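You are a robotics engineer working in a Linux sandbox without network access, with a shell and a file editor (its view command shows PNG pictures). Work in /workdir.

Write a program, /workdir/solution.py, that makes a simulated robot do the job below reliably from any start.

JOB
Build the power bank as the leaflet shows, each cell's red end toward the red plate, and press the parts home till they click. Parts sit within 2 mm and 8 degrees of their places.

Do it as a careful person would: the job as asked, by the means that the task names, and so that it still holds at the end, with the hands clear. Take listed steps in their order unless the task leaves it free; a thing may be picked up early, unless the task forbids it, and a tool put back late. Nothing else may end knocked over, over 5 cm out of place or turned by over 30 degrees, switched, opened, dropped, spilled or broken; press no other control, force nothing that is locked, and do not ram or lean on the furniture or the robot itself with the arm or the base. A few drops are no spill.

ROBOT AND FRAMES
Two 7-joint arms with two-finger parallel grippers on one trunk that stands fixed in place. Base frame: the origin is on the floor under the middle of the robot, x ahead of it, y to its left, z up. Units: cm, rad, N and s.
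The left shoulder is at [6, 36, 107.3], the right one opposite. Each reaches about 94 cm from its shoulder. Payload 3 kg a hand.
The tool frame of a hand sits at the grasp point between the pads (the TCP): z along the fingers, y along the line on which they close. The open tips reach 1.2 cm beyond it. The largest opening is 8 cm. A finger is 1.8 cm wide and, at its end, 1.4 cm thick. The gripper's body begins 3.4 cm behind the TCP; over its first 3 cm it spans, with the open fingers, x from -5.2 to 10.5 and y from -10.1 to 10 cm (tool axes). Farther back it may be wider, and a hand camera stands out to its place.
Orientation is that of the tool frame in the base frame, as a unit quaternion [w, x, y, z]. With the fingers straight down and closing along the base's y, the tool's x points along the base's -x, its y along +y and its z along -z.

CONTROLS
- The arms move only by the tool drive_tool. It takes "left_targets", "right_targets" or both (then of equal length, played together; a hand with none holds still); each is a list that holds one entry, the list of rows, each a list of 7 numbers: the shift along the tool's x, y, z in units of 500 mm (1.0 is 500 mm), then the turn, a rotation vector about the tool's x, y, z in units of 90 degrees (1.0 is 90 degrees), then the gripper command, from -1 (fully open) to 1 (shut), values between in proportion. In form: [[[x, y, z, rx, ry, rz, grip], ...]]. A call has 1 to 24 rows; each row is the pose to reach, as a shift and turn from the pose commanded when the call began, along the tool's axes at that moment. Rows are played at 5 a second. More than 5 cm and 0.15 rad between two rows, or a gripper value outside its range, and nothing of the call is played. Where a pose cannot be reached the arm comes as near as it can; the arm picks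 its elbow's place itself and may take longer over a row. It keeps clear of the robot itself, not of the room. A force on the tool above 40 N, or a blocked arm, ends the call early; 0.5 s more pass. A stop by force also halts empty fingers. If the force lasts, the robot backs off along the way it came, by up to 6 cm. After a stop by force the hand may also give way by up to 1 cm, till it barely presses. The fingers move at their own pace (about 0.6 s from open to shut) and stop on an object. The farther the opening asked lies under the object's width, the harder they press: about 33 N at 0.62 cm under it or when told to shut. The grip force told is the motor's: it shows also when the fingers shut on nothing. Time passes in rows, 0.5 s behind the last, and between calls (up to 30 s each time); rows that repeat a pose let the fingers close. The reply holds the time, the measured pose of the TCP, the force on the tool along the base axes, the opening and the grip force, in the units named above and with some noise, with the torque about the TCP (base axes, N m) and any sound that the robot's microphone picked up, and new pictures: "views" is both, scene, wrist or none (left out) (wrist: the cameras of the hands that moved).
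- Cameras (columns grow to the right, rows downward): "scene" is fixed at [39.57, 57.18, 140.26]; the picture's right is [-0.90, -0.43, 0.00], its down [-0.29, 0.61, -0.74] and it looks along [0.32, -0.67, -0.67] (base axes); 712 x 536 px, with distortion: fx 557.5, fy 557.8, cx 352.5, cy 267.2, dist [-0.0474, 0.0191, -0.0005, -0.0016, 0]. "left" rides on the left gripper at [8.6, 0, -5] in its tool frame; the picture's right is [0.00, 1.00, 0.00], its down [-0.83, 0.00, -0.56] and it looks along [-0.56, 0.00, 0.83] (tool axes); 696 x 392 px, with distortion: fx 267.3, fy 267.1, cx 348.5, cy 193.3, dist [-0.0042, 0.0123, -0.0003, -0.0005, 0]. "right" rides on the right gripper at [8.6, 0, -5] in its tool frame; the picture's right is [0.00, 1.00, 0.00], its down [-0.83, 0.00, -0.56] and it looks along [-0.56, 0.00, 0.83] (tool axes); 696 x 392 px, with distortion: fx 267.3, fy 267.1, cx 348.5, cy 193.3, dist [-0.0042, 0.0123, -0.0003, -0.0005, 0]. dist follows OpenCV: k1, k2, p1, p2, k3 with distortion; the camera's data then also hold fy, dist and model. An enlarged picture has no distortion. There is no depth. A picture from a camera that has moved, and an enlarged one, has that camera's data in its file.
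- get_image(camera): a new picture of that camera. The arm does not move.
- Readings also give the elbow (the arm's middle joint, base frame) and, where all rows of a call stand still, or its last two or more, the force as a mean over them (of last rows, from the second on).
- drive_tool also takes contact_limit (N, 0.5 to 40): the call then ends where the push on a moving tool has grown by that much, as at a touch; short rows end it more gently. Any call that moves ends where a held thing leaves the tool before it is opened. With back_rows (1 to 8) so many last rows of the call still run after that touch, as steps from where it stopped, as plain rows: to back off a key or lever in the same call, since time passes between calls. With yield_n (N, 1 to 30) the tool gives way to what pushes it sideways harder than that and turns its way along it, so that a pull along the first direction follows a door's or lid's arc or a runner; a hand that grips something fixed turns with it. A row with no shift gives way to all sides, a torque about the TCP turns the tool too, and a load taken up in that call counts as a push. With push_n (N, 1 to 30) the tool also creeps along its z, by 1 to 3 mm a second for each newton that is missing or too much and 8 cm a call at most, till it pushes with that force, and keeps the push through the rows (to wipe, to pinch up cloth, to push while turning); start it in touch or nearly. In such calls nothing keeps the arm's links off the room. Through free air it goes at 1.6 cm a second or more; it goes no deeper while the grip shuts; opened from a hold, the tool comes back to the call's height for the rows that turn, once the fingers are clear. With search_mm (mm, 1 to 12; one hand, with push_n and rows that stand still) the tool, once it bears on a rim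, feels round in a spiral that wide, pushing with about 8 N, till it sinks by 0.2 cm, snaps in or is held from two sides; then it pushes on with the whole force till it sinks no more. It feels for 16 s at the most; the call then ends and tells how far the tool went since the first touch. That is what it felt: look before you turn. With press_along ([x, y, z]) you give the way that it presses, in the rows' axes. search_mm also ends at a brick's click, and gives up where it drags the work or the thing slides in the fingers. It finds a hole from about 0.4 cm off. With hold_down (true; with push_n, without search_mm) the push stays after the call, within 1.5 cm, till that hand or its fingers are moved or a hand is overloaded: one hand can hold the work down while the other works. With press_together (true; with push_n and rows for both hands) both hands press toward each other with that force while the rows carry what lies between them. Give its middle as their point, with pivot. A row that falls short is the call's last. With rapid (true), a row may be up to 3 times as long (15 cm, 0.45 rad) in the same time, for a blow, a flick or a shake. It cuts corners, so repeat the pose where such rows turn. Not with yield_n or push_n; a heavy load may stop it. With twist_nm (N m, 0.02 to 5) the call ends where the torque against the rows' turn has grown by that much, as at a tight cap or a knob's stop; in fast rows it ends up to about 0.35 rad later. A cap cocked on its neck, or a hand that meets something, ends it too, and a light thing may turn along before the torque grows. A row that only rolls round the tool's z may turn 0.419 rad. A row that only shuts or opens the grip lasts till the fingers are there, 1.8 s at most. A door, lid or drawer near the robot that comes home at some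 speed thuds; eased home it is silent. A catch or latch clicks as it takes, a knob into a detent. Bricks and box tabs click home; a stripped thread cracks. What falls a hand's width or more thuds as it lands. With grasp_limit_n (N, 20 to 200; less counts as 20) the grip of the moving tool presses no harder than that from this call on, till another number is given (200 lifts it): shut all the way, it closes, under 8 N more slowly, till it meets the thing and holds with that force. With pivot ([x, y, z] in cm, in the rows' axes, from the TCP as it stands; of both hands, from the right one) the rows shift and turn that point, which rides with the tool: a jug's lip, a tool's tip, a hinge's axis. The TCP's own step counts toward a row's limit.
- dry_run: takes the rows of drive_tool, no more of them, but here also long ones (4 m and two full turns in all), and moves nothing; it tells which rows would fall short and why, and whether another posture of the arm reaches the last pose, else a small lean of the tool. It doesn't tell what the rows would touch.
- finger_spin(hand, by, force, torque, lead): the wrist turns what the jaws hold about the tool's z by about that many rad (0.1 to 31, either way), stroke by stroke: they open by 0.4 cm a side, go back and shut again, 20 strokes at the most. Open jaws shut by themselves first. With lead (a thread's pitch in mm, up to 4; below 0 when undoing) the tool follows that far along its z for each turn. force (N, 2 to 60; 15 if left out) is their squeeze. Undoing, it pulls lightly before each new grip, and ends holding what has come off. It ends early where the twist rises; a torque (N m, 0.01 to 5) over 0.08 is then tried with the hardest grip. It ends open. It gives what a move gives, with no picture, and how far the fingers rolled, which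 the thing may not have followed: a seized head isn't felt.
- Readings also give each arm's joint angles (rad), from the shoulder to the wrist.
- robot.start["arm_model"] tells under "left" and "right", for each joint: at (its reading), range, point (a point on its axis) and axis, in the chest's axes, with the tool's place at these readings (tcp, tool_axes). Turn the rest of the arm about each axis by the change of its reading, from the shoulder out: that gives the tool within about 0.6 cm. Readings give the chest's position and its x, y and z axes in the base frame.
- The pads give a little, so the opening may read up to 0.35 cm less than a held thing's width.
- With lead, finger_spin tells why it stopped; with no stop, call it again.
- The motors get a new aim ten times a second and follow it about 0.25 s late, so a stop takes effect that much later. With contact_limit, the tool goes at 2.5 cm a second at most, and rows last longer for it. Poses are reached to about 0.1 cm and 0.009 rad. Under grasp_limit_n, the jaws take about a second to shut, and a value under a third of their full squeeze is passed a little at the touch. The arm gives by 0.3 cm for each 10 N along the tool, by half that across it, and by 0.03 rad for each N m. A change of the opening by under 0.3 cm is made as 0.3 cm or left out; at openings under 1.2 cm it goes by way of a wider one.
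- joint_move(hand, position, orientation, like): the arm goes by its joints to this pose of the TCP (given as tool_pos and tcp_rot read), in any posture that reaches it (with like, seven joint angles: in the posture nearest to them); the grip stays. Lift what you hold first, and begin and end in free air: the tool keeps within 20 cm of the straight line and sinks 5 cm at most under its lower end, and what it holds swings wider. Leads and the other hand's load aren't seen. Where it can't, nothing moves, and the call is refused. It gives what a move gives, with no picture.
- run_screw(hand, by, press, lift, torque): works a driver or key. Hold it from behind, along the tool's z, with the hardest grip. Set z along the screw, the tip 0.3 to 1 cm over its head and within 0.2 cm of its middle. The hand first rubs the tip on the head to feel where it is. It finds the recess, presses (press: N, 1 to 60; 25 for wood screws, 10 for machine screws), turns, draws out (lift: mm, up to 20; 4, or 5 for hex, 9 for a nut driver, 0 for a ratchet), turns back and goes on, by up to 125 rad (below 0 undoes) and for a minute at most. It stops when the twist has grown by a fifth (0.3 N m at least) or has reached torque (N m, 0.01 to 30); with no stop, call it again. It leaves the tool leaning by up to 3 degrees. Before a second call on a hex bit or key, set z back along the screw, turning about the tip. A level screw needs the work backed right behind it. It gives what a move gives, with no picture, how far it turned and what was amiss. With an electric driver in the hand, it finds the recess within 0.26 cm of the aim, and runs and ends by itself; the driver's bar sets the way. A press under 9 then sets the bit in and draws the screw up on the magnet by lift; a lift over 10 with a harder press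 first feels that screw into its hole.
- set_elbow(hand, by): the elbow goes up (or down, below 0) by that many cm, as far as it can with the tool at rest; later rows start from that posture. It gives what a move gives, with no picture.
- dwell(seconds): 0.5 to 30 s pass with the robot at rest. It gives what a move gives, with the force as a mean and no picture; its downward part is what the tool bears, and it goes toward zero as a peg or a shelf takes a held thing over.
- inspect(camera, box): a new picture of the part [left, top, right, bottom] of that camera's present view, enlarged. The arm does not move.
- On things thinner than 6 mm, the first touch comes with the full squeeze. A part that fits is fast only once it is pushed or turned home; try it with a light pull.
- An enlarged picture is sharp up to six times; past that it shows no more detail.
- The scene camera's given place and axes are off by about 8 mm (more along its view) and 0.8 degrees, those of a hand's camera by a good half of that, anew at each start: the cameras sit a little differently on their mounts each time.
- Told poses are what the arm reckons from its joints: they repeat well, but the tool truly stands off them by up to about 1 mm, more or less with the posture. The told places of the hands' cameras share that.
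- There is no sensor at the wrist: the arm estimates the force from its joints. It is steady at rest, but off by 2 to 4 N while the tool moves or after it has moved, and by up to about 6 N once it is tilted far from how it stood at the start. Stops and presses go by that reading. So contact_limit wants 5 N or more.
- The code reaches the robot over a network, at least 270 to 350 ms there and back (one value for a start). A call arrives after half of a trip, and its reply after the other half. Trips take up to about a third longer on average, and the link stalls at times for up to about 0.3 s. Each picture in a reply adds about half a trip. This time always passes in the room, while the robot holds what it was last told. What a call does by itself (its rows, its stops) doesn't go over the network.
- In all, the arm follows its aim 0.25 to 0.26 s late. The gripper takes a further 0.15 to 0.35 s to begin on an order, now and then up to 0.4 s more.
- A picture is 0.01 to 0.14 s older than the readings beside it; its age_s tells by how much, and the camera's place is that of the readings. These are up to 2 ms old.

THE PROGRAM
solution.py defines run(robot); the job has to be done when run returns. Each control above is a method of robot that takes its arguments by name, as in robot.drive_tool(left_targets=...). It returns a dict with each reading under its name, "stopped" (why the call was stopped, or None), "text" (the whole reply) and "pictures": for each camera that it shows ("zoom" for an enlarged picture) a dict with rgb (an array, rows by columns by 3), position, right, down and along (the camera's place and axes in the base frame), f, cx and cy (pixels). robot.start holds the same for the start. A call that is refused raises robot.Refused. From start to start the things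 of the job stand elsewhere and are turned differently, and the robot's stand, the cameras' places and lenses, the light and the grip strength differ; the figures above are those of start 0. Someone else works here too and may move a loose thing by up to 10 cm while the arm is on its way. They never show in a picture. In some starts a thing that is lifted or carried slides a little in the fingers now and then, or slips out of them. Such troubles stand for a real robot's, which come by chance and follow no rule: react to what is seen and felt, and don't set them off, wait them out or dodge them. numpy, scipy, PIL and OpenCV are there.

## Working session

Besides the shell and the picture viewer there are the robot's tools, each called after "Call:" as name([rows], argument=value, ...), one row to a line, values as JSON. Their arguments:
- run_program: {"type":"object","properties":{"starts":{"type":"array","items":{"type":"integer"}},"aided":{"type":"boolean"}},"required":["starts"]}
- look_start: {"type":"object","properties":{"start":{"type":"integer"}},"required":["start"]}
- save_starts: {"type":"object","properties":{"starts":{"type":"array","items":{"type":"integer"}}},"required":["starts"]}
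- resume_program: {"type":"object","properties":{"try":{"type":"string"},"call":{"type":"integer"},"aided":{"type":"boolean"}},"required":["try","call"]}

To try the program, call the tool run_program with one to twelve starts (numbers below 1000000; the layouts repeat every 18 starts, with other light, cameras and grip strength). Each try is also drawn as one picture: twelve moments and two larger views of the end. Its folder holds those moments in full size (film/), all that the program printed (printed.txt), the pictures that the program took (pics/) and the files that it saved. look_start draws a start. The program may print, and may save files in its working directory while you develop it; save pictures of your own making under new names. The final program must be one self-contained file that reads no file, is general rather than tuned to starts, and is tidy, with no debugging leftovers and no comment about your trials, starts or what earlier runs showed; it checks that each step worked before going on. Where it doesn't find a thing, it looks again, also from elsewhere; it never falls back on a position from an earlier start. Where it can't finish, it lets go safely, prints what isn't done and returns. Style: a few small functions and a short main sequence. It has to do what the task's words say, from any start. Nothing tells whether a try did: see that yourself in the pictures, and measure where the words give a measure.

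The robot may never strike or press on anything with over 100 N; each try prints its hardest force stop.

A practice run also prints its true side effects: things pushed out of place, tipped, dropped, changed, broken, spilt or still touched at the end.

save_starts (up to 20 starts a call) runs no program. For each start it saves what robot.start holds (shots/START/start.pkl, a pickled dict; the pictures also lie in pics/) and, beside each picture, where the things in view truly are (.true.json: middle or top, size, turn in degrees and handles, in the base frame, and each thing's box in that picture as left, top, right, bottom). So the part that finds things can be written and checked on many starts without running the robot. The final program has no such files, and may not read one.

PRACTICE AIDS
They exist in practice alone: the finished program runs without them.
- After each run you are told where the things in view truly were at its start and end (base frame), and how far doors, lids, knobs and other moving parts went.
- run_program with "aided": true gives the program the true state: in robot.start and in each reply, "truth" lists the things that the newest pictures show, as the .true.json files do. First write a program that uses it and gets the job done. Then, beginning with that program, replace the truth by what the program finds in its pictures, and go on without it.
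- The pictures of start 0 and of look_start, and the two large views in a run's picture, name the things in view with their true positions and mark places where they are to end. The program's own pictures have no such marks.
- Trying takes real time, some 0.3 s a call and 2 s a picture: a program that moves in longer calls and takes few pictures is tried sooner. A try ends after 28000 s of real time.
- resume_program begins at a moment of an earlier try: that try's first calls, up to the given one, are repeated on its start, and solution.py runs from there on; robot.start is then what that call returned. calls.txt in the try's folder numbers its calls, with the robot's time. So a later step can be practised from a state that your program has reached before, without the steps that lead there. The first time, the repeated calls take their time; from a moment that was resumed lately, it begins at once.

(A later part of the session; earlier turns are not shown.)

```bash
cd /workdir && cat src/g_bench.py
```

```text
# ---------------------------------------------------------------- the bench

class Bench:
    """What is known of the table, the assembly and the loose parts, and the looks that keep it up to date."""

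    def __init__(self, robot):
        self.robot, self.arms = robot, [Arm(robot, "left", 1), Arm(robot, "right", -1)]
        self.level, self.surveys = 74.0, 0  # a usual table's height, till it is measured
        self.case, self.fitted, self.candidates, self.racked, self.tried = None, [], {}, [], []
        self.bare, self.mats, self.ground, self.leaflet = None, None, None, np.zeros((0, 3))

    def assembly(self):
        return [self.case] + [Thing(kind, self.case.pose @ seat) for kind, seat in self.fitted]

    def assembly_shape(self):
        return built(len(self.fitted))

    def next_in_seat(self, score=1.0):
        kind, seat = ORDER[len(self.fitted)]
        return Thing(kind, self.case.pose @ seat, score)

    def missing(self, kind):
        return len(kind.seats) - sum(each is kind for each, _ in self.fitted)

    def clicked(self):
        """Whether a click was heard since the last part was fitted."""
        return any(arm.clicks for arm in self.arms)

    def note_fitted(self, thing, seat):
        self.candidates[thing.kind].remove(thing)
        self.fitted.append((thing.kind, seat))
        for arm in self.arms:
            arm.clicks = 0

    def loose(self):
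        return [thing for kind, things in self.candidates.items() for thing in things[:self.missing(kind)]]

    def others(self, thing):
        return [other for other in self.assembly() + self.loose() if other is not thing]

    def lid_under(self, thing):
        """The lid if the thing lies on it, else None."""
        lids = [other for other in self.others(thing) if other.kind is LID]
        return next((lid for lid in lids if lid.spans(thing.place) and lid.place[2] < thing.place[2]), None)

    def floor_under(self, thing):
        """The least height at which the thing can lie."""
        lid = self.lid_under(thing)
        return lid.place[2] + LID.size[2] / 2 - 0.05 if lid else self.level

    def obstacles(self, thing):
        """Points that the hand has to keep clear of when it moves the thing; it may touch what a flat one lies on."""
        sunk, on_lid = 0.2 * thing.flat * Z, self.lid_under(thing) is not None
        clouds = [other.cloud - sunk * (on_lid and other.kind is LID) for other in self.others(thing)]
        return np.vstack([self.ground - sunk] + clouds)

    def free_spots(self, thing):
        """Up to three places on bare table where both arms have room to work."""
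        room = depth_in(self.bare)
        for other in self.others(thing):
            for point in other.cloud[::97]:
                room = np.minimum(room, np.linalg.norm((PLAN - point)[..., :2], axis=2))
        merit = np.minimum(room, 6) - 0.12 * np.linalg.norm(PLAN - (54, 0, 0), axis=2)
        merit, spots = np.where(room > thing.kind.radius + 1, merit, -np.inf), []
        while len(spots) < 3 and merit.max() > -np.inf:
            spots.append(PLAN[divmod(merit.argmax(), merit.shape[1])])
            merit[np.linalg.norm(PLAN - spots[-1], axis=2) < 10] = -np.inf
        return [spot + self.level * Z for spot in spots]

    def clear_of_leaflet(self, tool):
        return hand_gaps(apply(inverse(tool), self.leaflet), 8).min(initial=1) > 0.1

    def effort(self, arm, tool):
        return arm.strain(tool) if self.clear_of_leaflet(tool) else np.inf

    def park(self, arm):
        if distance(arm.pose(), arm.home, 10) > 2:
            self.cross(arm, arm.home, rest=0)
        if arm.twist() > 0.3:
            arm.unwind()

    def travel(self, arm, goal, rest=4):
        """Brings an arm to a pose, with the other arm out of its way."""
        for each in self.arms:
            if each is not arm or arm.twist() > 1.1 and arm.read("gripper_force") < 5:
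                self.park(each)
        self.cross(arm, goal, rest)

    def cross(self, arm, goal, rest):
        """Moves an arm to a pose by a way that leads over the parts and round the leaflet."""
        start = arm.pose()
        height = self.level + 6 + 3.5 * max(np.hypot(*pose[:2, 2]) for pose in (start, goal))  # a leaning hand dips
        for back in range(0, 16, 2):
            ends = [shift(-back, 0, max(height + back - pose[2, 3], 0)) @ pose for pose in (start, goal)]
            if all(map(self.clear_of_leaflet, arm.line(*ends))):
                break
        legs = [leg for leg in itertools.pairwise([start, *ends, goal]) if distance(*leg, 10) > 1e-6]
        step = 2.5 if arm.read("gripper_force") > 5 else 4.5
        arm.follow([pose for leg in legs for pose in arm.line(*leg, step)], rest)

    def overview(self):
        """Pictures of the whole table, from other places each time."""
        pictures, self.surveys = [], self.surveys + 1
        ahead, aside = 4 * np.sin(np.array([2.0, 1.3]) * (self.surveys - 2))
        for arm, (x, slant) in itertools.product(self.arms, ((52, 0.18), (76, 0.38))):
            self.travel(arm, looking_at((x + ahead, (19 + aside) * arm.side, self.level), 39, 0, slant))
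            arm.lens.pose = arm.pose() @ MOUNT
            pictures.append(arm.photo(arm.lens.on_level([[100, 10], [596, 280]], self.level), 2.5))
        return pictures

    def find_case(self, pictures, area):
        """Finds the case with what is fitted so far, and maybe the next part: where it was, else near there."""
        if self.case:
            pictures = sorted(pictures, key=lambda picture: -picture.shows(around(self.case.cloud, 8)).mean())[:2]
            area = area & (np.linalg.norm((PLAN - self.case.place)[..., :2], axis=2) < 12)
        for count in (len(self.fitted), len(self.fitted) + 1):
            kind = Kind("assembly", built(count), [], [])
            rise = shift(z=(kind.size[2] - CASE.size[2]) / 2)
            unmoved = (match([each], kind, self.case.pose @ rise, LEVEL) for each in pictures if self.case)
            elsewhere = (thing for each in pictures for thing in search(each.fresh(), kind, self.level, area))
            if found := distinct(unmoved, 0.55) or distinct(elsewhere):
                self.case = Thing(CASE, self.levelled(found[0].pose), found[0].score)
                return
        if not self.case:
            raise Trouble("the case was not found")

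    def calibrate(self):
        """Finds the case and the table's height; till then the brightest things in sight count as white."""
        pictures, self.case = self.overview(), None
        for arm, own in zip(self.arms, (pictures[:2], pictures[2:])):
            colours = np.vstack([cv2.blur(picture.rgb, (5, 5)).reshape(-1, 3) for picture in own])
            arm.take_for_white(colours[colours.min(1) >= np.percentile(colours.min(1), 99)], own)
        self.find_case(pictures, self.map_table(pictures))
        for arm in self.arms[::-1]:
            self.calibrate_camera(arm)
        self.level = self.case.place[2] - CASE.size[2] / 2

    def calibrate_camera(self, arm):
        """Finds how a hand camera sits on its mount and tints its pictures, with the case as the target."""
        pictures = []
        for away in (36, 20):
            self.travel(*self.viewpoints([arm], self.case.place, away, [0.0])[0], rest=6)
            pictures.insert(0, arm.photo(np.vstack([self.case.cloud + 1.5 * k for k in SIGNS])))
        arm.grip(2.5)
        opening = arm.grip(2.5)
        fingers = arm.photo(apply(arm.pose(), finger_shape(opening).cloud()))
        arm.opening = 8.0
        correction, case = fit_camera(fingers, arm.pose(), opening, pictures, self.case)
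        if case.score < 0.45:
            raise Trouble(f"the {arm.name} camera could not be calibrated")
        arm.correction, self.case = correction, case
        floor = pictures[0].project(apply(case.pose, paint(WHITE, 16, 3, -0.1).cloud()))
        arm.take_for_white(pictures[0].sample(pictures[0].rgb, floor))

    def survey(self):
        """Maps the table and finds the assembly and all parts that are still to be fitted."""
        pictures, before = self.overview(), self.case
        area = self.map_table(pictures)
        self.find_case(pictures, area)
        for picture, thing in itertools.product(pictures, self.assembly()[1:]):
            picture.blank(thing)
        for rack in [] if self.racked else self.find(RACK, pictures, area, [])[:1]:
            self.racked = [Thing(kind, rack.pose @ shift(x), 0.8) for kind, x in zip((MINUS, PLUS, MINUS), RACK_SLOTS)]
        inside = [Thing(thing.kind, self.case.pose @ inverse(before.pose) @ thing.pose, 0.7)
                  for thing in self.loose() if before.spans(thing.place)]
        if self.tried:  # the part that was lost may sit in its seat
            inside.append(self.next_in_seat(0.59))
        for kind in sorted(filter(self.missing, STEPS), key=lambda kind: -kind.radius):
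            self.candidates[kind] = self.find(kind, pictures, area, self.racked + inside)

    def find(self, kind, pictures, area, expected):
        """Candidates for a kind, the likeliest first; less likely places are searched only while too few are found."""
        found = [self.weighed(thing) for thing in expected if thing.kind is kind]
        on_case = (abs(apply(inverse(self.case.pose), PLAN))[..., :2] < CASE.size[:2] / 2 + 0.5).all(2)
        usual, crowded = STANDS.get(kind, 0), self.mats | on_case
        passes = [(~crowded, usual, 0, 0.75), (crowded, usual, 0.1, 0.75), (area, 0.5 * (not usual), 0.1, 0.6),
                  (on_case, 2.2, 0.15, 0.6)]
        for part, height, handicap, good in passes:
            if len(distinct(found, good)) < max(self.missing(kind), 1):
                found += [self.weighed(thing, handicap) for each in pictures
                          for thing in search(each, kind, self.level + height, area & part)]
        return distinct(found, 0.3)

    def weighed(self, thing, handicap=0.0):
        """The candidate with a lower score if it lies within a larger part, or where one has been tried before."""
        within = any(other.score > 0.6 and other.kind.radius > thing.kind.radius and other.spans(thing.place)
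                     for other in self.loose())
        tries = sum(other.kind is thing.kind and np.linalg.norm(other.place - thing.place) < 1 for other in self.tried)
        return Thing(thing.kind, thing.pose, 0.3 + (thing.score - handicap - 0.22 * within - 0.3) / (1 + tries))

    def map_table(self, pictures):
        """Notes where the table is bare and how high mats and leaflet stand; gives the area in which parts can lie."""
        self.bare = np.any([bare_table(picture, self.level) for picture in pictures], 0)
        white = np.any([on_plan(picture, picture.colours[WHITE], self.level) for picture in pictures], 0)
        foot, length = leaflet_foot(self.bare, white)
        behind, along, _ = np.moveaxis(apply(inverse(foot), PLAN), 2, 0) * (length > 20)  # else it is a mat's edge
        leaflet = (0 < behind) & (behind < 14) & (abs(along) < length / 2 + 1)
        self.mats = ~self.bare & (depth_in(depth_in(~opened(self.bare, 1)) < 4.5) < 6)
        ground = PLAN + (self.level + np.where(leaflet, 1.9 * behind, 0.4 * self.mats))[..., None] * Z
        self.ground, self.leaflet = ground.reshape(-1, 3), ground[::4, ::4][leaflet[::4, ::4]]
        outline = cv2.convexHull(cv2.findNonZero(opened(self.bare, 1).astype(np.uint8)))
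        table = cv2.fillConvexPoly(np.zeros(behind.shape, np.uint8), outline, 1) > 0
        return table & ~self.bare & ~((behind > 0) & (abs(along) < length / 2 + 1 + behind / 2))

    def viewpoints(self, arms, point, away, sides=(-0.8, 0.8)):
        """The first of the arms that can look at the point, with easy poses to do so from about these sides."""
        turns, slants = np.reshape(np.meshgrid(spread(2 * PI, 0.2), (0.45, 0.6, 0.8, 0.95)), (2, -1))
        for least, arm in itertools.product((25, 1), arms):
            yaws = heading(point - arm.shoulder) + turns
            tools = np.array([looking_at(point, away, yaw, slant) for yaw, slant in zip(yaws, slants)])
            costs, chosen = [self.effort(arm, tool) for tool in tools] + 4 * abs(slants - 0.6), []
            if np.isfinite(costs).sum() > least:
                for side in sides:
                    chosen.append((costs + abs(turns - side - 0.7 * np.sin(2 * self.surveys - 4))).argmin())
                    costs = costs + 20 * np.maximum(1 - abs(turns - turns[chosen[-1]]), 0)
                yaw = arm.numbers(arm.pose())[6]
                return [(arm, tool) for tool in sorted(tools[chosen], key=lambda tool: abs(arm.numbers(tool)[6] - yaw))]
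        raise Trouble("no camera can get near enough")

    def look(self, thing):
        """Two close pictures of a thing from different sides."""
        arms = sorted(self.arms, key=lambda arm: np.linalg.norm(thing.place - arm.shoulder)
                      + 0.3 * distance(arm.pose(), thing.pose, 0))
        pictures = []
        for arm, tool in self.viewpoints(arms, thing.place, 16 + thing.kind.radius / 2):
            arm.opening = 8.0
            self.travel(arm, tool)
            pictures.append(arm.photo(around(thing.cloud, 2.5)))
        return pictures

    def case_in(self, picture, with_next=False):
        """The case's pose by a close picture of the assembly."""
        shape = built(len(self.fitted) + with_next)
        pose = locate(picture, shape, self.levelled(self.case.pose), (0.2, 0.2, 0.04, 0.005, 0.005, 0.03))
        if edge_support(picture, shape, pose) < 0.42:
            raise CaseMoved("the case is not where it was")
        return pose

    def look_for_case(self, arm):
        self.travel(*self.viewpoints([arm], self.case.place, 36, [0.0])[0])
        self.find_case([arm.photo(around(self.case.cloud, 11), 2.5)], True)

    def levelled(self, pose):
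        """The nearest pose at which the case stands on the table."""
        return shift(*pose[:2, 3], self.level + CASE.size[2] / 2) @ turn(heading(pose[:3, 0]) * Z)


def around(points, margin):
    return np.vstack([points[::7] + margin * k * axis for k in SIGNS for axis in (X, Y)])
```

```bash
cd /workdir && cat src/h_work.py
```

```text
# ---------------------------------------------------------------- handling

def convincing(thing, seated):
    """Whether a match in close pictures can be trusted; seats are shady, and gloss often hides the window's colour."""
    return thing.score > (0.43 if seated else 0.58) * (0.55 if thing.kind is WINDOW else 1)


def is_among(thing, others, tolerance):
    """Whether one of the others is of the thing's kind and has about its pose."""
    return any(other.kind is thing.kind and misfit(thing, other.pose) < tolerance for other in others)


def examine(bench, thing):
    """Takes a close look at a candidate and corrects its pose; strikes it off if it is not there."""
    bench.tried.append(copy.copy(thing))
    pictures, kind = bench.look(thing), thing.kind
    foot, as_seen = thing.place * (1, 1, 0) + bench.level * Z, shift(*-thing.place) @ thing.pose
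    best = identify(pictures, kind, thing.place, 1.0, [as_seen], bench.assembly())
    for height in dict.fromkeys((STANDS.get(kind, 0), 0.4, 0, 1.1, 2, 2.6)):
        for views in (pictures, pictures[::-1]):
            best = max(best, identify(views, kind, foot + height * Z, 2.0, known=bench.assembly()))
        if best.score > 0.65:
            break
    for _ in range(2):
        best = max(best, *(resting(pictures, kind, pose, 0.15) for pose in nearby(best.pose)))
    thing.pose, thing.score = right_way_round(pictures, best) if kind is METER else best.pose, best.score
    thing.pose = shift(z=max(bench.floor_under(thing) - thing.underside, 0)) @ thing.pose
    phantom = (shows_through(picture, thing, bench.assembly_shape(), bench.case.pose) for picture in pictures)
    seated = is_among(thing, [bench.next_in_seat()], 1.2)
    if not convincing(thing, seated) or all(phantom) or is_among(thing, bench.assembly(), 1.0):
        bench.candidates[kind].remove(thing)
    return thing in bench.candidates[kind]


def next_thing(bench, kind, seat):
    """The part to take next: one of that kind, unless another lies in it or in the case."""
    for _ in range(3):
        things = [thing for thing in bench.loose() if thing.kind is kind]
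        things = sorted(things, key=lambda thing: min(distance(thing.pose, bench.case.pose @ seat, 0), 6))[:1]
        strays = [other for under in [bench.case] + things for other in bench.loose()
                  if other.kind is not kind and other.kind.radius < under.kind.radius and under.spans(other.place)]
        for thing in (strays + things)[:1]:
            if examine(bench, thing):
                return thing
    raise Trouble(f"no {kind.name} was found")


def pick(bench, move):
    arm, thing = move.arm, move.thing
    arm.opening = min(move.width + 2.5, 8)
    bench.travel(arm, shift(z=2.5) @ thing.pose @ move.grasp)
    picture = arm.photo(around(thing.cloud, 1))
    for other in bench.others(thing):
        picture = picture.behind(other.kind.shape, other.pose)
    if picture.shows(thing.cloud[::5]).mean() > 0.5:
        pose = locate(picture, thing.kind.shape, thing.pose, KNOWN)
        if rate(picture, thing.kind.shape, pose) < 0.3:
            arm.shunned.append(arm.pose())
            raise Trouble(f"the {thing.kind.name} is not where it was")
        thing.pose = pose
    arm.opening = move.width + PLAY
    tool = thing.pose @ move.grasp
    arm.move(shift(z=1.8) @ tool, rest=3)
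    if all(arm.feel(tool, 0.3) > 0.2 + 0.1 * thing.flat for _ in range(2)):
        arm.shunned.append(tool)
        raise Trouble(f"something is in the way of the {thing.kind.name}")
    if thing.flat and (thing.place[2] < bench.level + 0.85 or bench.lid_under(thing)):
        arm.feel(shift(z=-0.6) @ tool, 0.1)  # a flat thing is taken with the fingertips on the surface
    else:
        arm.settle(tool, 0.09)
    move.grasp = inverse(thing.pose) @ arm.pose()
    arm.grip(0)
    check_hold(move)
    arm.rise(2, 0.6)


def check_hold(move):
    if abs(move.arm.read("finger_gap") - move.width + 0.1) > 0.3:
        raise Trouble(f"the {move.thing.kind.name} is not in the hand")


def sight_held(move):
    """Measures anew how the part sits in the hand; gives a picture in which it counts as a cover."""
    arm, kind = move.arm, move.thing.kind
    check_hold(move)
    held = Thing(kind, arm.pose() @ inverse(move.grasp))
    picture = arm.photo(np.vstack([around(held.cloud, 0.5), around(apply(move.goal, kind.cloud), 2)]))
    starts = [shift(z=-slide) @ held.pose for slide in np.arange(0, 0.75 * kind.size[2] - 0.15, 0.13)]
    slips = [slip for k in (-2, -1, 1, 2) for slip in (turn(0.1 * k * Y), shift(0.18 * k))]
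    starts += [arm.pose() @ slip @ inverse(move.grasp) for slip in slips]
    options = [match([picture], kind, start, IN_HAND, 0.2) for start in starts]
    if max(options).score < 0.2:
        options.append(identify([picture], kind, held.place, 1.0, [shift(*-held.place) @ held.pose]))
    priors = [1 - np.linalg.norm((each.place - held.place)[:2]) / 2 + 0.1 * (each is options[0]) for each in options]
    held = options[np.argmax([each.score * prior for each, prior in zip(options, priors)])]
    if edge_support(picture, kind.shape, held.pose) < 0.4:
        raise Trouble(f"the {kind.name} has slipped")
    if held.score > 0.75 * move.certainty:  # else the part is just hard to make out against the case
        move.grasp, move.certainty = inverse(held.pose) @ arm.pose(), held.score
    return picture.behind(kind.shape, arm.pose() @ inverse(move.grasp))


def insert(bench, move):
    """Lines the held part up over its seat by sight and lowers it in."""
    arm, seat = move.arm, inverse(bench.case.pose) @ move.goal
    goal = Thing(move.thing.kind, move.goal)
    rim = max(point[2] for thing in bench.assembly() for point in thing.cloud[::3] if goal.spans(point, 0.2))
    entry = max(rim - goal.cloud[:, 2].min(), move.drop) + 0.25

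    def tool_at(height, beside=0.0):
        return bench.case.pose @ shift(0, beside, height) @ seat @ move.grasp

    aside = 9 * (goal.kind is LID)  # the lid would hide the case from the camera
    for _ in range(5):
        try:
            lookouts = [tool_at(entry + 2.5, k * aside) for k in SIGNS]
            bench.travel(arm, min(lookouts, key=lambda tool: bench.effort(arm, tool)))
            bench.case.pose = bench.case_in(sight_held(move))
            arm.move(tool_at(entry + 2.5), rest=0)
            arm.move(tool_at(entry), 1.0, rest=4)
            picture = sight_held(move)
            if aside or distance(bench.case_in(picture) @ seat, bench.case.pose @ seat, 2) < 0.3:
                arm.settle(tool_at(entry))
                if arm.lower(tool_at(move.drop), 0.2 if goal.kind.clicks else 0.09) < 0.3:
                    return arm.settle(tool_at(move.drop), 0.05 if move.drop > 0.15 else 1)
        except CaseMoved:
            bench.look_for_case(next(other for other in bench.arms if other is not arm))
    raise Trouble(f"the {goal.kind.name} does not go into its seat")


def release(move):
    move.arm.grip(move.width + PLAY)
    move.arm.rise(3)


def lay_down(bench, move, goal):
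    bench.travel(move.arm, shift(z=1.5) @ goal @ move.grasp, rest=2)
    move.arm.lower(goal @ move.grasp)
    move.thing.pose = goal


def clearing_move(bench, thing):
    """A move that lays the thing on a free spot, or else one of its neighbours."""
    for other in sorted(bench.loose(), key=lambda each: distance(each.pose, thing.pose, 0))[:3]:
        if other is thing or other.spans(thing.place, thing.kind.radius + 4) and examine(bench, other):
            goals = set_downs(other.kind, bench.free_spots(other))
            if move := plan_move(bench.arms, other, goals, bench.obstacles(other), 0.3):
                return move
    raise Trouble(f"there is no room to take the {thing.kind.name}")


def seating_move(bench, thing, seat, may_drop):
    """A move straight into the seat, or None; where the fingers have no room there, they may let go a little higher."""
    goals, obstacles, drop = seatings(thing.kind, bench.case.pose @ seat), bench.obstacles(thing), thing.kind.drop
    move = plan_move(bench.arms, thing, goals, obstacles, drop)
    return plan_move(bench.arms, thing, goals, obstacles, drop + 0.3) if may_drop and not move else move


def bring(bench, thing, kind, seat, may_drop):
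    """Moves a part into the seat if it belongs there and one grasp can do that, else to a free spot; tells which."""
    direct = thing.kind is kind and seating_move(bench, thing, seat, may_drop)
    move = direct or clearing_move(bench, thing)
    pick(bench, move)
    try:
        if direct:
            insert(bench, move)
            thing.pose = bench.case.pose @ seat
        else:
            lay_down(bench, move, shift(z=move.drop + 0.05) @ move.goal)
            check_hold(move)
    except Trouble:
        if abs(move.arm.read("finger_gap") - move.width) < 0.4:
            lay_down(bench, move, move.thing.pose)
        raise
    finally:
        release(move)
    return bool(direct)


def misfit(thing, pose):
    """How far a thing is from a pose; a clamp's skew counts double, as nothing guides it when it clicks in."""
    lever = min(thing.kind.radius / (1 if thing.kind is CLAMP else 2), 2)
    return min(distance(thing.pose @ twin, pose, lever) for twin in thing.kind.twins)


def offset_from(bench, kind, seat, proud=0.0):
    """How far a part, which may stand that proud, is from the seat by two close pictures; infinite if there is none."""
    pictures = []
    for picture in bench.look(Thing(kind, bench.case.pose @ seat)):
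        if kind is LID:  # too little of the case shows under it
            bench.case.pose = bench.case_in(picture, with_next=True)
        else:
            bench.case.pose = bench.case_in(picture.behind(kind.shape, bench.case.pose @ seat))
        pictures.append(picture.behind(bench.assembly_shape(), bench.case.pose))
        pictures[-1].pose = inverse(bench.case.pose) @ picture.pose
    seen = max(match(pictures, kind, pose, FREE, 0.2) for pose in nearby(seat))
    raised = shift(z=np.clip(seen.place[2] - seat[2, 3], 0, proud)) @ seat
    return misfit(seen, raised) if convincing(seen, True) else np.inf


def press_home(bench, kind, seat):
    """Presses with the shut fingers on the part in the seat, if they meet it at about the right height."""
    top = bench.case.pose @ seat @ shift(z=kind.size[2] / 2 + 1.2)
    ways = [(arm, top @ turn(k * PI / 2 * Z) @ DOWN, k % 2 / 2) for arm in bench.arms for k in range(4)]
    costs = [bench.effort(arm, tool) + 0.05 * distance(arm.pose(), tool, 8) + cost for arm, tool, cost in ways]
    arm, tool, _ = ways[np.argmin(costs)]
    arm.opening = 0.0
    bench.travel(arm, shift(z=2) @ tool, rest=2)
    arm.settle(shift(z=2) @ tool, 0.1)
    arm.feel(shift(z=0.5) @ tool, 0.4)
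    if abs(arm.feel(shift(z=-0.7) @ tool, 0.1) - 0.7) < 0.45:
        arm.press(35 if kind.clicks else 25)
    arm.rise(3)


def secure(bench, kind, seat):
    """Presses the part in the seat home, if it lies well; tells whether it then sits in its place."""
    if kind.clicks and not bench.clicked() and offset_from(bench, kind, seat, 0.16) > (0.3 if kind is LID else 0.18):
        return False
    press_home(bench, kind, seat)
    return bench.clicked() >= kind.clicks and offset_from(bench, kind, seat) < (0.4 if kind.clicks else 0.2)


def fit_part(bench, kind, seat):
    """Brings a part of that kind into the seat and secures it there."""
    for attempt in range(8):
        thing = next_thing(bench, kind, seat)
        may_stay = is_among(thing, [bench.next_in_seat()], 0.3) and (attempt % 3 < 2 or bench.clicked())
        if (may_stay or bring(bench, thing, kind, seat, thing.flat or attempt > 1)) and secure(bench, kind, seat):
            return bench.note_fitted(thing, seat)
    raise Trouble(f"the {kind.name} is not in its seat")


def persist(bench, step, *arguments):
    """Does a step; after a trouble it lifts the hands, looks over the table again and tries anew."""
    for attempt in range(8):
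        try:
            if attempt and step is fit_part:
                bench.survey()
            return step(bench, *arguments)
        except (Trouble, bench.robot.Refused) as trouble:
            print(f"Trying again: {trouble}")
            for arm in bench.arms:
                arm.rise(max(bench.level + 8 - arm.pose()[2, 3], 0))
                arm.opening = 8.0
    raise Trouble("too many tries")


def run(robot):
    bench = Bench(robot)
    try:
        persist(bench, Bench.calibrate)
        persist(bench, Bench.survey)
        for kind, seat in ORDER:
            persist(bench, fit_part, kind, seat)
        print("The power bank is built.")
    except Trouble:
        left_over = [f"{bench.missing(kind)} x {kind.name}" for kind in STEPS if bench.missing(kind)]
        print(f"Not done; still to be fitted: {', '.join(left_over)}.")
    for arm in bench.arms:
        with contextlib.suppress(Trouble, robot.Refused):
            bench.park(arm)
```

```bash
cd /workdir && cat ed.py && cat build.sh && cat t_trk6.py | head -80 && cat t_trk2.py | head -80
```

```text
import glob
def sub(f,a,b,n=1):
    f=glob.glob(f'/workdir/src/{f}_*.py')[0] if len(f)==1 else f
    s=open(f).read(); assert a in s,(f,a); open(f,'w').write(s.replace(a,b,n))
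def between(f,a,b,new):
    f=glob.glob(f'/workdir/src/{f}_*.py')[0] if len(f)==1 else f
    s=open(f).read(); i=s.index(a); j=s.index(b,i) if b else len(s); open(f,'w').write(s[:i]+new+s[j:])
#!/bin/bash
# build.sh [final | STOP LIMIT]
cd /workdir
if [ "$1" = final ]; then cat src/[a-z]_*.py > solution.py; else (cat src/[a-z]_*.py devtail.py; echo "STOP=${1:-99}; LIMIT=${2:-1500}; RESUME='$3'"; cat <<'X'
import builtins
def print(*a,**k):
    with open('log.txt','a') as f: builtins.print(*a,file=f)
    if 'END' in ' '.join(map(str,a)): builtins.print(*a)
X
) > solution.py; fi
python3 -c "import solution" && wc -l solution.py
from dev import *
import pickle
R=pickle.load(open('trk5.pkl','rb')); VS=('A','Ac','B','Bc')
for k in STEPS:
    rs=[r for r in R if r[2]==k.name]; print(k.name,len(rs))
    for v in VS:
        dis=[np.linalg.norm((r[5][v,0][0]@r[3]-r[5][v,2][0]@r[3])[:2,3]) for r in rs]
        ref=[max((r[5][u,0] for u in VS),key=lambda x:x[1]) for r in rs]
        err=[np.linalg.norm((r[5][v,0][0]@r[3]-q[0]@r[3])[:2,3]) for r,q in zip(rs,ref)]
        print(f'   {v:2} s1',np.percentile([r[5][v,0][1] for r in rs],[0,10,50]).round(2),'s2',np.percentile([r[5][v,2][1] for r in rs],[0,10,50]).round(2),'dis',np.percentile(dis,[50,90,100]).round(2),'toRef',np.percentile(err,[90,100]).round(2),'z',np.percentile([r[5][v,0][0][2,3]-r[4]-.4 for r in rs],[0,50,100]).round(2))
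from dev import *
import collections
N=collections.Counter(); rows=[]; CR=[]
for d in sorted(glob.glob('runs/0*_start*')):
    if int(d[5:8])<28 or not os.path.exists(d+'/p001.png'): continue
    F=fits(d[6:])
    for i,f in enumerate(F[:-4]):
        if [g['tag'] for g in F[i:i+4]]==['held','track','held','track']:
            k,seat=ORDER[len(f['fitted'])]; a,b=(np.array(F[i+j]['pose']) for j in (1,3)); e=(inverse(a@seat)@b@seat)[:3,3]; N[k.name]+=1
            s=next((g for g in F[i:] if g['tag']=='seated'),None)
            if s is None: continue
            o=inverse(np.array(s['before']))@np.array(s['pose'])
            rows.append((np.linalg.norm(e[:2]),f"{d[6:8]}/{d[14:]}:{f['pics'][0]} {k.name[:5]}{len(f['fitted'])} e={e.round(2)} s={F[i+1]['score']:.2f},{F[i+3]['score']:.2f} seated {o[:3,3].round(2)} {np.degrees(rotvec(o)).round()}",F[i+1]['score'],F[i+3]['score'],k.name))
        if f['tag']=='seated' and f['kind'] in('cradle','board'):
            o=inverse(np.array(f['before']))@np.array(f['pose']); CR.append((abs(np.degrees(rotvec(o))[:2]).max(),f"{d[6:8]}/{d[14:]}:{f['pics'][0]} {f['kind']} {o[:3,3].round(2)} {np.degrees(rotvec(o)).round(1)}"))
rows.sort(reverse=True); print(N, np.percentile([r[0] for r in rows],[50,90,95,99]))
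for r in rows[:26]: print(r[1])
for k in N: print(k,np.percentile([r[2] for r in rows if r[4]==k],[0,5,50]),np.percentile([r[3] for r in rows if r[4]==k],[0,5,50]))
CR.sort(reverse=True); print(len(CR)); [print(c[1]) for c in CR[:8]]
```

```bash
cd /workdir && cat src/a_geometry.py src/b_parts.py
```

```text
"""Builds the power bank of the leaflet with two arms and their hand cameras. Lengths in cm, angles in rad."""
import contextlib
import copy
import itertools
from dataclasses import dataclass
from functools import cached_property

import cv2
import numpy as np
from scipy import ndimage
from scipy.spatial.transform import Rotation

PI = np.pi
X, Y, Z = np.eye(3)


# ---------------------------------------------------------------- poses (4 x 4 matrices)

def shift(x=0.0, y=0.0, z=0.0):
    pose = np.eye(4)
    pose[:3, 3] = x, y, z
    return pose


def turn(rotvec):
    pose = np.eye(4)
    pose[:3, :3] = cv2.Rodrigues(np.asarray(rotvec, float))[0]
    return pose


def inverse(pose):
    return np.linalg.inv(pose)


def apply(pose, points):
    return np.asarray(points, float) @ pose[:3, :3].T + pose[:3, 3]


def rotvec(pose):
    return Rotation.from_matrix(pose[:3, :3]).as_rotvec()


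def nudged(pose, change):
    """The pose shifted by change[:3] and turned about its own origin by change[3:], both in the outer frame."""
    result = turn(change[3:6]) @ pose
    result[:3, 3] = pose[:3, 3] + change[:3]
    return result


def distance(pose, other, lever):
    """How far two poses are apart; a turn counts as the arc at that lever."""
    return np.hypot(np.linalg.norm((pose - other)[:3, 3]), lever * np.linalg.norm(rotvec(inverse(pose) @ other)))


def wrapped(angle):
    return (angle + PI) % (2 * PI) - PI


def heading(vector):
    return np.arctan2(vector[1], vector[0])


def unit(vectors):
    return vectors / (np.linalg.norm(vectors, axis=-1, keepdims=True) + 1e-12)


# ---------------------------------------------------------------- shapes

EDGE, WHITE, DARK, RED, ORANGE, YELLOW, GREEN, TEAL, BLUE, NAVY, PURPLE, BLACK = range(12)


@dataclass
class Shape:
    """Samples of edges and coloured faces to match in pictures, and the convex solids that can hide them.

    A sample holds: point on the axis of its rounding, tangent, the two face normals, radius, its solid, its colour.
    A solid is a list of planes (normal, offset). A negative radius marks the inner corner of a recess.
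    """
    samples: np.ndarray
    solids: list

    def __add__(self, other):
        samples = other.samples.copy()
        samples[samples[:, 13] >= 0, 13] += len(self.solids)
        return Shape(np.vstack([self.samples, samples]), self.solids + other.solids)

    def moved(self, pose):
        samples, back = self.samples.copy(), inverse(pose)
        samples[:, :12] = (samples[:, :12].reshape(-1, 3) @ pose[:3, :3].T).reshape(-1, 12)
        samples[:, :3] += pose[:3, 3]
        return Shape(samples, [planes @ back for planes in self.solids])

    def only(self, keep):
        return Shape(self.samples[keep], self.solids)

    def unpainted(self, where):
        """Without the samples of colour for whose points and normals that function holds."""
        return self.only((self.samples[:, 14] == EDGE) | ~where(self.samples[:, :3].T, self.samples[:, 6:9].T))

    def see_through(self):
        samples = self.samples.copy()
        samples[:, 13] = -1
        return Shape(samples, [])

    def painted(self, colour, most=np.inf):
        """An even choice of the samples of that colour."""
        rows = np.flatnonzero(self.samples[:, 14] == colour)
        return self.only(rows[np.arange(len(rows)) * 0.618034 % 1 * len(rows) < most])

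    def thinned(self, edges, spots):
        """At most so many samples of edges, and so many of each colour."""
        chosen = [self.painted(colour, spots if colour else edges).samples for colour in [EDGE] + self.colours()]
        return Shape(np.vstack(chosen), self.solids)

    def colours(self):
        return sorted(set(self.samples[:, 14].astype(int)) - {EDGE})

    def cloud(self):
        """Points on the surface, for telling how near a gripper comes."""
        centre, first, second, radius = (self.samples[:, k:m] for k, m in ((0, 3), (6, 9), (9, 12), (12, 13)))
        return centre + radius * unit(first + second)

    def hides(self, points, eye, owner=-1):
        """Which points lie behind a solid other than their own."""
        if not self.solids or not len(points):
            return np.zeros(len(points), bool)
        planes, firsts = np.vstack(self.solids), np.cumsum([0] + [len(each) for each in self.solids[:-1]])
        rate = ((eye - points) @ planes[:, :3].T + 1e-12).astype(np.float32)
        crossing = -(points @ planes[:, :3].T + planes[:, 3] + 0.004).astype(np.float32) / rate
        enter = np.maximum.reduceat(crossing * (rate < 0), firsts, 1).clip(0)
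        leave = np.minimum.reduceat(np.where(rate > 0, crossing, 1), firsts, 1).clip(max=1)
        return ((enter < leave) & (np.reshape(owner, (-1, 1)) != np.arange(len(firsts)))).any(1)

    def seen_from(self, eye):
        """Points, tangents and colours of the visible samples, and which of them lie on an outline."""
        centre, tangent, first, second = (self.samples[:, k:k + 3] for k in (0, 3, 6, 9))
        radius, owner, colour = self.samples[:, 12:].T
        sight = unit(eye - centre)
        a, b = (first * sight).sum(1), (second * sight).sum(1)
        outline = (a * b < 0) & (radius >= 0)
        facing = (a * b > 0) & (a + b > 0.45) & (radius < 0.09)
        outward = unit(np.where(outline[:, None], abs(b)[:, None] * first + abs(a)[:, None] * second, first + second))
        points = centre + abs(radius)[:, None] * outward
        keep = np.flatnonzero(outline | facing)
        keep = keep[~self.hides(points[keep], eye, owner[keep])]
        return points[keep], tangent[keep], colour[keep], outline[keep]


def join(shapes):
    return sum(shapes, Shape(np.zeros((0, 15)), []))


def sample_rows(centre, tangent, first, second, radius=0.0, solid=-1, colour=EDGE):
    vectors = np.broadcast_arrays(centre, tangent, first, second)
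    return np.hstack([*vectors, np.tile([radius, solid, colour], (len(centre), 1))])


def spread(length, step=0.12):
    """Evenly spaced offsets from the middle of a length."""
    count = int(np.ceil(length / step - 0.1))
    return (np.arange(count) + 0.5 - count / 2) * length / max(count, 1)


def contour(length, width, corner, step=0.12):
    """Points and outward normals round a rectangle with rounded corners."""
    inner = np.array([length / 2 - corner, width / 2 - corner, 0])
    points, normals = [], []
    for side, along in ((X, Y), (Y, -X), (-X, -Y), (-Y, X)):
        for offset in spread(2 * abs(inner @ along), step):
            points.append(inner * side + corner * side + offset * along)
            normals.append(side)
        for offset in spread(corner * PI / 2 if corner > 0.09 else 0, step):
            normals.append(np.cos(PI / 4 + offset / corner) * side + np.sin(PI / 4 + offset / corner) * along)
            points.append(inner * (side + along) + corner * normals[-1])
    return np.array(points), np.array(normals)


def mark(length, width, level, x=0.0, y=0.0, corner=0.0):
    """An outline on a level face."""
    points, normals = contour(length, width, corner)
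    return Shape(sample_rows(points + [x, y, level], np.cross(Z, normals), Z, Z), [])


def paint(colour, length, width, level, x=0.0, y=0.0, facing=Z):
    """A patch of colour on a level face."""
    points = np.array([[x + u, y + v, level] for u in spread(length, 0.45) for v in spread(width, 0.45)])
    return Shape(sample_rows(points, X, facing, facing, colour=colour), [])


def recess(length, width, low, high, x=0.0, y=0.0, corner=0.0):
    """The rim of a hollow and the foot of its walls."""
    points, normals = contour(length, width, corner)
    foot = Shape(sample_rows(points + [x, y, low], np.cross(Z, normals), -normals, Z, -1e-6), [])
    return mark(length, width, high, x, y, corner) + foot


def solid(length, width, low, high, x=0.0, y=0.0, corner=0.0):
    """An upright prism that only hides what is behind it."""
    inner = np.array([length / 2 - corner, width / 2 - corner, 0])
    sides = [np.cos(a) * X + np.sin(a) * Y for a in np.linspace(0, 2 * PI, 16 if corner > 0.2 else 4, endpoint=False)]
    planes = [[*side, -abs(side) @ inner - corner] for side in sides] + [[*Z, -high], [*-Z, low]]
    return Shape(np.zeros((0, 15)), [np.array(planes)]).moved(shift(x, y))


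def block(colour, length, width, low, high, x=0.0, y=0.0, corner=0.0, bevel=0.02, foot=0.0):
    """An upright prism with rounded corners and rims; foot is a larger rounding of its lower rim."""
    corner = max(corner, bevel)
    points, normals = contour(length, width, corner)
    rows = [sample_rows(points - radius * (normals + cap) + level * Z, np.cross(Z, normals), normals, cap, radius, 0)
            for level, cap, radius in ((high, Z, bevel), (low, -Z, max(foot, bevel)))]
    inner, middle = np.array([length / 2 - corner, width / 2 - corner, 0]), (low + high) / 2
    heights = middle + spread(high - low - 2 * bevel)
    rows += [sample_rows(inner * (a + b) + heights[:, None] * Z, Z, a, b, corner, 0) for a in (X, -X) for b in (Y, -Y)]
    points, normals = contour(length, width, corner, 0.45)
    rows += [sample_rows(points + (middle + up) * Z, Z, normals, normals, 0, 0, colour)
             for up in spread(high - low, 0.45)]
    caps = join(paint(colour, length - 0.6 * corner, width - 0.6 * corner, level, facing=cap)
                for level, cap in ((high, Z), (low, -Z)))
    return (Shape(np.vstack(rows), solid(length, width, low, high, corner=corner).solids) + caps).moved(shift(x, y))


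# ---------------------------------------------------------------- the kit

SIGNS = (-1, 1)
SLOTS = (-8.65, -1.8, 5.05)
BAYS = (-5.225, 1.625)
RACK_SLOTS = (-4.2, 0, 4.2)


def on_top(_, normal):
    return normal[2] > 0.5


def case_shape():
    shell = block(WHITE, 18.4, 5, 0, 0.8, corner=0.4, bevel=0, foot=0.08)
    shapes = [shell.unpainted(on_top).see_through(), recess(18, 4.6, 0.35, 0.8, corner=0.2)]
    shapes += [solid(18.2, 4.8, 0.1, 0.2), paint(WHITE, 18, 4.4, 0.3), recess(3.26, 4.06, 0.2, 0.35, 7.2)]
    shapes += [solid(17.8, 0.17, 0.2, 0.79, y=2.4 * k) + solid(0.17, 4.4, 0.2, 0.79, x=9.1 * k) for k in SIGNS]
    shapes += [bay.only(abs(bay.samples[:, 4]) > 0.9) for x in BAYS for bay in [recess(4.06, 4.6, 0.2, 0.35, x)]]
    for x, y in itertools.product((-2.5, -1.1), (-1.1, 1.1)):
        shapes += [mark(0.6, 0.14, 0.35, x, y), mark(0.14, 0.6, 0.35, x, y), paint(RED, 0.1, 0.1, 0.35, x, y)]
    for x in SLOTS:
        shapes += [block(WHITE, 0.2, 0.35, 0.35, 0.78, x + 0.25 * k, y, bevel=0)
                   for k in SIGNS for y in (-2.12, 0, 2.12)]
        shapes += [recess(0.3, 4.32, 0.2, 0.35, x)]
    return join(shapes)


def cradle_shape(length=4.0, width=4.46, height=1.07, floor=0.15, wall=0.18, rib=0.28):
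    walls = [block(DARK, length, thick, floor, height, y=k * (width - wall) / 2, bevel=0.04)
             for k, thick in ((-1, wall), (0, rib), (1, wall))]
    return join(walls) + block(DARK, length, width, 0, floor, foot=0.14)


def plate_shape(colour, thick=0.24, width=4.26, height=1.9, disc=0.9, level=1.07):
    body = block(colour, thick, width, 0, height, bevel=0.05)
    body = body.only((body.samples[:, 2] > 0.1) | (abs(body.samples[:, 1]) > 1.9))  # rack and slot hide its lower edge
    body = body.unpainted(lambda at, _: (at[2] < 0.65) | (np.hypot(abs(at[1]) - 1.1, at[2] - level) < 0.55))
    discs = join(mark(disc, disc, thick / 2, 0, 1.1 * k, disc / 2) for k in SIGNS)
    return body + join(discs.moved(shift(z=level) @ turn(k * PI / 2 * Y)) for k in SIGNS)


def cell_shape(across=1.83, half=3.22, band=0.78, nub=0.8, rounding=0.16):
    body = block(PURPLE, across, across, -half, half - band, corner=across / 2, bevel=0, foot=rounding)
    tip = block(DARK, nub, nub, half, half + 0.06, corner=nub / 2).painted(EDGE)
    red_end = block(RED, across, across, -half, band - half, corner=across / 2, bevel=0, foot=rounding)
    ends = red_end + mark(1.3, 1.3, half, corner=0.65)
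    return (body + tip + ends.moved(turn(PI * X))).moved(shift(-0.03) @ turn(PI / 2 * Y))


def clamp_shape(length=1.4, width=4.46, height=1.11, top=0.15, leg=0.18):
    legs = join(block(YELLOW, length, leg, 0, height - top, y=k * (width - leg) / 2, bevel=0.03) for k in SIGNS)
    return legs + block(YELLOW, length, width, height - top, height, bevel=0.03)


def board_shape(length=3.2, width=4.0, top=0.46, frame=0.62, height=1.09):
    ports = join(block(WHITE, 1.3, 1.3, top, height, 0.95, y, bevel=0.04) for y in SIGNS)
    sockets = recess(1.36, 2.26, top, frame, -0.7, 0.6) + recess(1.06, 1.06, top, frame, -0.7, -1.3)
    rim = block(DARK, 1.8, width, top, frame, -0.7, corner=0.11, bevel=0).painted(EDGE).see_through()
    base = block(GREEN, length, width, 0, top, corner=0.11, bevel=0.03, foot=0.12).unpainted(on_top)
    patches = [paint(GREEN, 1, 2, top, -0.7, 0.6), paint(GREEN, 0.7, 0.7, top, -0.7, -1.3),
               paint(DARK, 1.6, 0.1, frame, -0.7, -0.65), paint(DARK, 0.1, 3.7, frame, -1.49),
               paint(DARK, 0.1, 3.7, frame, 0.08)]
    return ports.unpainted(lambda _, normal: normal[2] < 0.5) + sockets + rim + base + join(patches)


def switch_shape(side=1.0, body=1.22, knob=0.5, height=1.61, bevel=0.07):
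    return block(BLUE, side, side, 0, body, bevel=bevel) + block(DARK, knob, knob, body, height, corner=knob / 2)


def meter_shape(length=1.3, width=2.2, height=1.6):
    body = block(WHITE, length, width, 0, height, corner=0.07, bevel=0.04, foot=0.12)
    digits = join(mark(0.92, 0.71, height, y=0.465 * k, corner=0.12) for k in SIGNS)
    glass = join(paint(BLACK, 1, 0.1, height, y=y) for y in (-0.92, 0, 0.92))
    return body.unpainted(on_top) + digits + glass


def lid_shape(height=1.84, bevel=0.1):
    hollows = [recess(1.66, 2.56, height - 0.1, height, 6.5, 0.7), mark(1.2, 1.9, height - 0.1, 6.5, 0.7),
               recess(1.26, 1.26, height - 0.1, height, 6.5, -1.5, 0.63), mark(0.6, 0.6, height - 0.1, 6.5, -1.5, 0.3)]
    shell = block(TEAL, 18.4, 5, 0, height, corner=0.4, bevel=bevel)
    return shell.see_through() + join(hollows) + solid(18.1, 4.7, 0.1, height - 0.11, corner=0.4)


def finger_shape(opening):
    """The two fingers in the tool's frame, with edges on their tips only."""
    tip = join(block(colour, 1.76, 3, low, high, y=-0.3, corner=0.4, bevel=0)
               for colour, low, high in ((DARK, 0, 0.95), (WHITE, 0.95, 1.44)))
    heel = block(DARK, 1.76, 0.5, 0, 0.83, y=-0.275, bevel=0)
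    tip = Shape(tip.samples[tip.samples[:, 1] > -0.525],
                [np.vstack([planes, [0, -1, 0, -0.525]]) for planes in tip.solids])
    finger = tip + heel.only(heel.samples[:, 1] < -0.515) + solid(1.76, 3, 0.84, 2.5, y=-2.03)
    return join(finger.moved(turn(angle * Z) @ turn(PI / 2 * X) @ shift(z=opening / 2)) for angle in (0, PI))


@dataclass
class Faces:
    """Two opposite faces to grip: the way from one to the other, and the box that they bound."""
    axis: int
    size: tuple
    middle: tuple = (0, 0, 0)
    cost: float = 0.0


class Kind:
    """A kind of part, with its frame in its middle. A seat is the middle of its underside in the case, and a yaw."""

    def __init__(self, name, shape, seats, faces, spin=(Z, 1), drop=0.0, clicks=False):
        cloud = shape.cloud()
        self.name, self.faces, self.drop, self.clicks, self.size = name, faces, drop, clicks, np.ptp(cloud, axis=0)
        self.shape = shape.moved(shift(z=self.size[2] / 2 - cloud[:, 2].max()))
        self.cloud = self.shape.cloud()
        self.seats = [shift(x, y, z + self.size[2] / 2 - 0.4) @ turn(yaw * Z) for x, y, z, yaw in seats]
        self.twins = [turn(spin[0] * 2 * PI * k / spin[1]) for k in range(spin[1])]
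        self.radius = np.linalg.norm(self.size) / 2

    @cached_property
    def rests(self):
        """All the ways it can lie on a level, upright ones first, as poses over the origin."""
        found, count = [], 12 * int(1 + np.sqrt(self.radius) * 2.2)
        for tip in [turn(PI / 2 * quarters) for quarters in (0 * X, X, -X, Y, -Y, 2 * X)]:
            height = abs(tip[2, :3]) @ self.size
            likely = tip[2, 2] > 0.5 or height < min(2.9, 4 * min(self.size)) and self.radius < 4.5
            for yaw in np.arange(count * likely) * 2 * PI / count:
                pose = shift(z=height / 2) @ turn(yaw * Z) @ tip
                if not found or all(abs(found - pose @ twin).max((1, 2)).min() > 0.01 for twin in self.twins):
                    found.append(pose)
        return found


PLATE_FACES = [Faces(0, (0.24, 4.26, 1.9)), Faces(1, (0.24, 4.26, 1.9), cost=3)]
CASE = Kind("case", case_shape(), [(0, 0, 0, 0)], [Faces(1, (16, 5, 0.8))])
CRADLE = Kind("cradle", cradle_shape(), [(x, 0, 0.2, 0) for x in BAYS],
              [Faces(1, (4, 4.46, 1.07)), Faces(1, (4, 0.28, 1.07), cost=1), Faces(0, (4, 0.28, 1.07), cost=2)], (Z, 2))
MINUS = Kind("minus plate", plate_shape(DARK), [(x, 0, 0.2, 0) for x in SLOTS[::2]], PLATE_FACES, (Z, 2))
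PLUS = Kind("plus plate", plate_shape(RED), [(SLOTS[1], 0, 0.2, 0)], PLATE_FACES, (Z, 2))
RACK = Kind("plates", join(plate_shape(colour).moved(shift(x)) for colour, x in zip((DARK, RED, DARK), RACK_SLOTS)),
            [], [], (Z, 2))
CELL = Kind("cell", cell_shape(), [(x, 1.1 * k, 0.35, yaw) for x, yaw in zip(BAYS, (0, PI)) for k in SIGNS],
            [Faces(0, (6.5, 1.2, 1.5)), Faces(1, (6, 1.84, 0.5), cost=4)], (X, 24), drop=1.4)
CLAMP = Kind("clamp", clamp_shape(), [(x, 0, 1.27, 0) for x in BAYS],
             [Faces(1, (1.4, 4.46, 1.11)), Faces(0, (1.4, 4.46, 1.11), cost=2)], (Z, 2), drop=0.3, clicks=True)
BOARD = Kind("board", board_shape(), [(7.2, 0, 0.2, 0)],
             [Faces(1, (1.3, 3.3, 0.63), (0.95, 0, 0.23)), Faces(1, (3.2, 4, 0.5), (0, 0, -0.3), cost=2),
              Faces(0, (3.2, 4, 1.09), cost=2)])
SWITCH = Kind("switch", switch_shape(), [(6.5, -1.3, 0.66, 0)],
              [Faces(1, (1, 1, 1.22), (0, 0, -0.2)), Faces(2, (0.5, 0.5, 1.61), cost=2)], (Z, 4), drop=0.1, clicks=True)
METER = Kind("meter", meter_shape(), [(6.5, 0.6, 0.66, 0)],
             [Faces(axis, (1.3, 2.2, 1.6)) for axis in range(3)], (Z, 2), drop=0.4, clicks=True)
LID = Kind("lid", lid_shape(), [(0, 0, 0.8, 0)], [Faces(1, (16, 5, 1.84))], clicks=True)
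WINDOW = Kind("window", block(NAVY, 1.6, 2.5, 0, 0.25, corner=0.1, bevel=0.04), [(6.5, 0.7, 2.54, 0)],
              [Faces(axis, (1.6, 2.5, 0.25)) for axis in range(2)], (Z, 2), drop=0.3, clicks=True)
BUTTON = Kind("button", block(ORANGE, 1.2, 1.2, 0, 0.35, corner=0.6, bevel=0.03), [(6.5, -1.5, 2.54, 0)],
              [Faces(1, (0.8, 1.2, 0.35))], (Z, 12), drop=0.2, clicks=True)
STEPS = (CRADLE, MINUS, PLUS, CELL, CLAMP, BOARD, SWITCH, METER, LID, BUTTON, WINDOW)
ORDER = [(kind, seat) for kind in STEPS for seat in kind.seats]
STANDS = {RACK: 0.4, BOARD: 1.1, WINDOW: 1.1, BUTTON: 1.1}  # how high their holders carry them


def built(count):
    """The shape of the case with that many parts in it."""
    return CASE.shape + join(kind.shape.moved(seat) for kind, seat in ORDER[:count])
```

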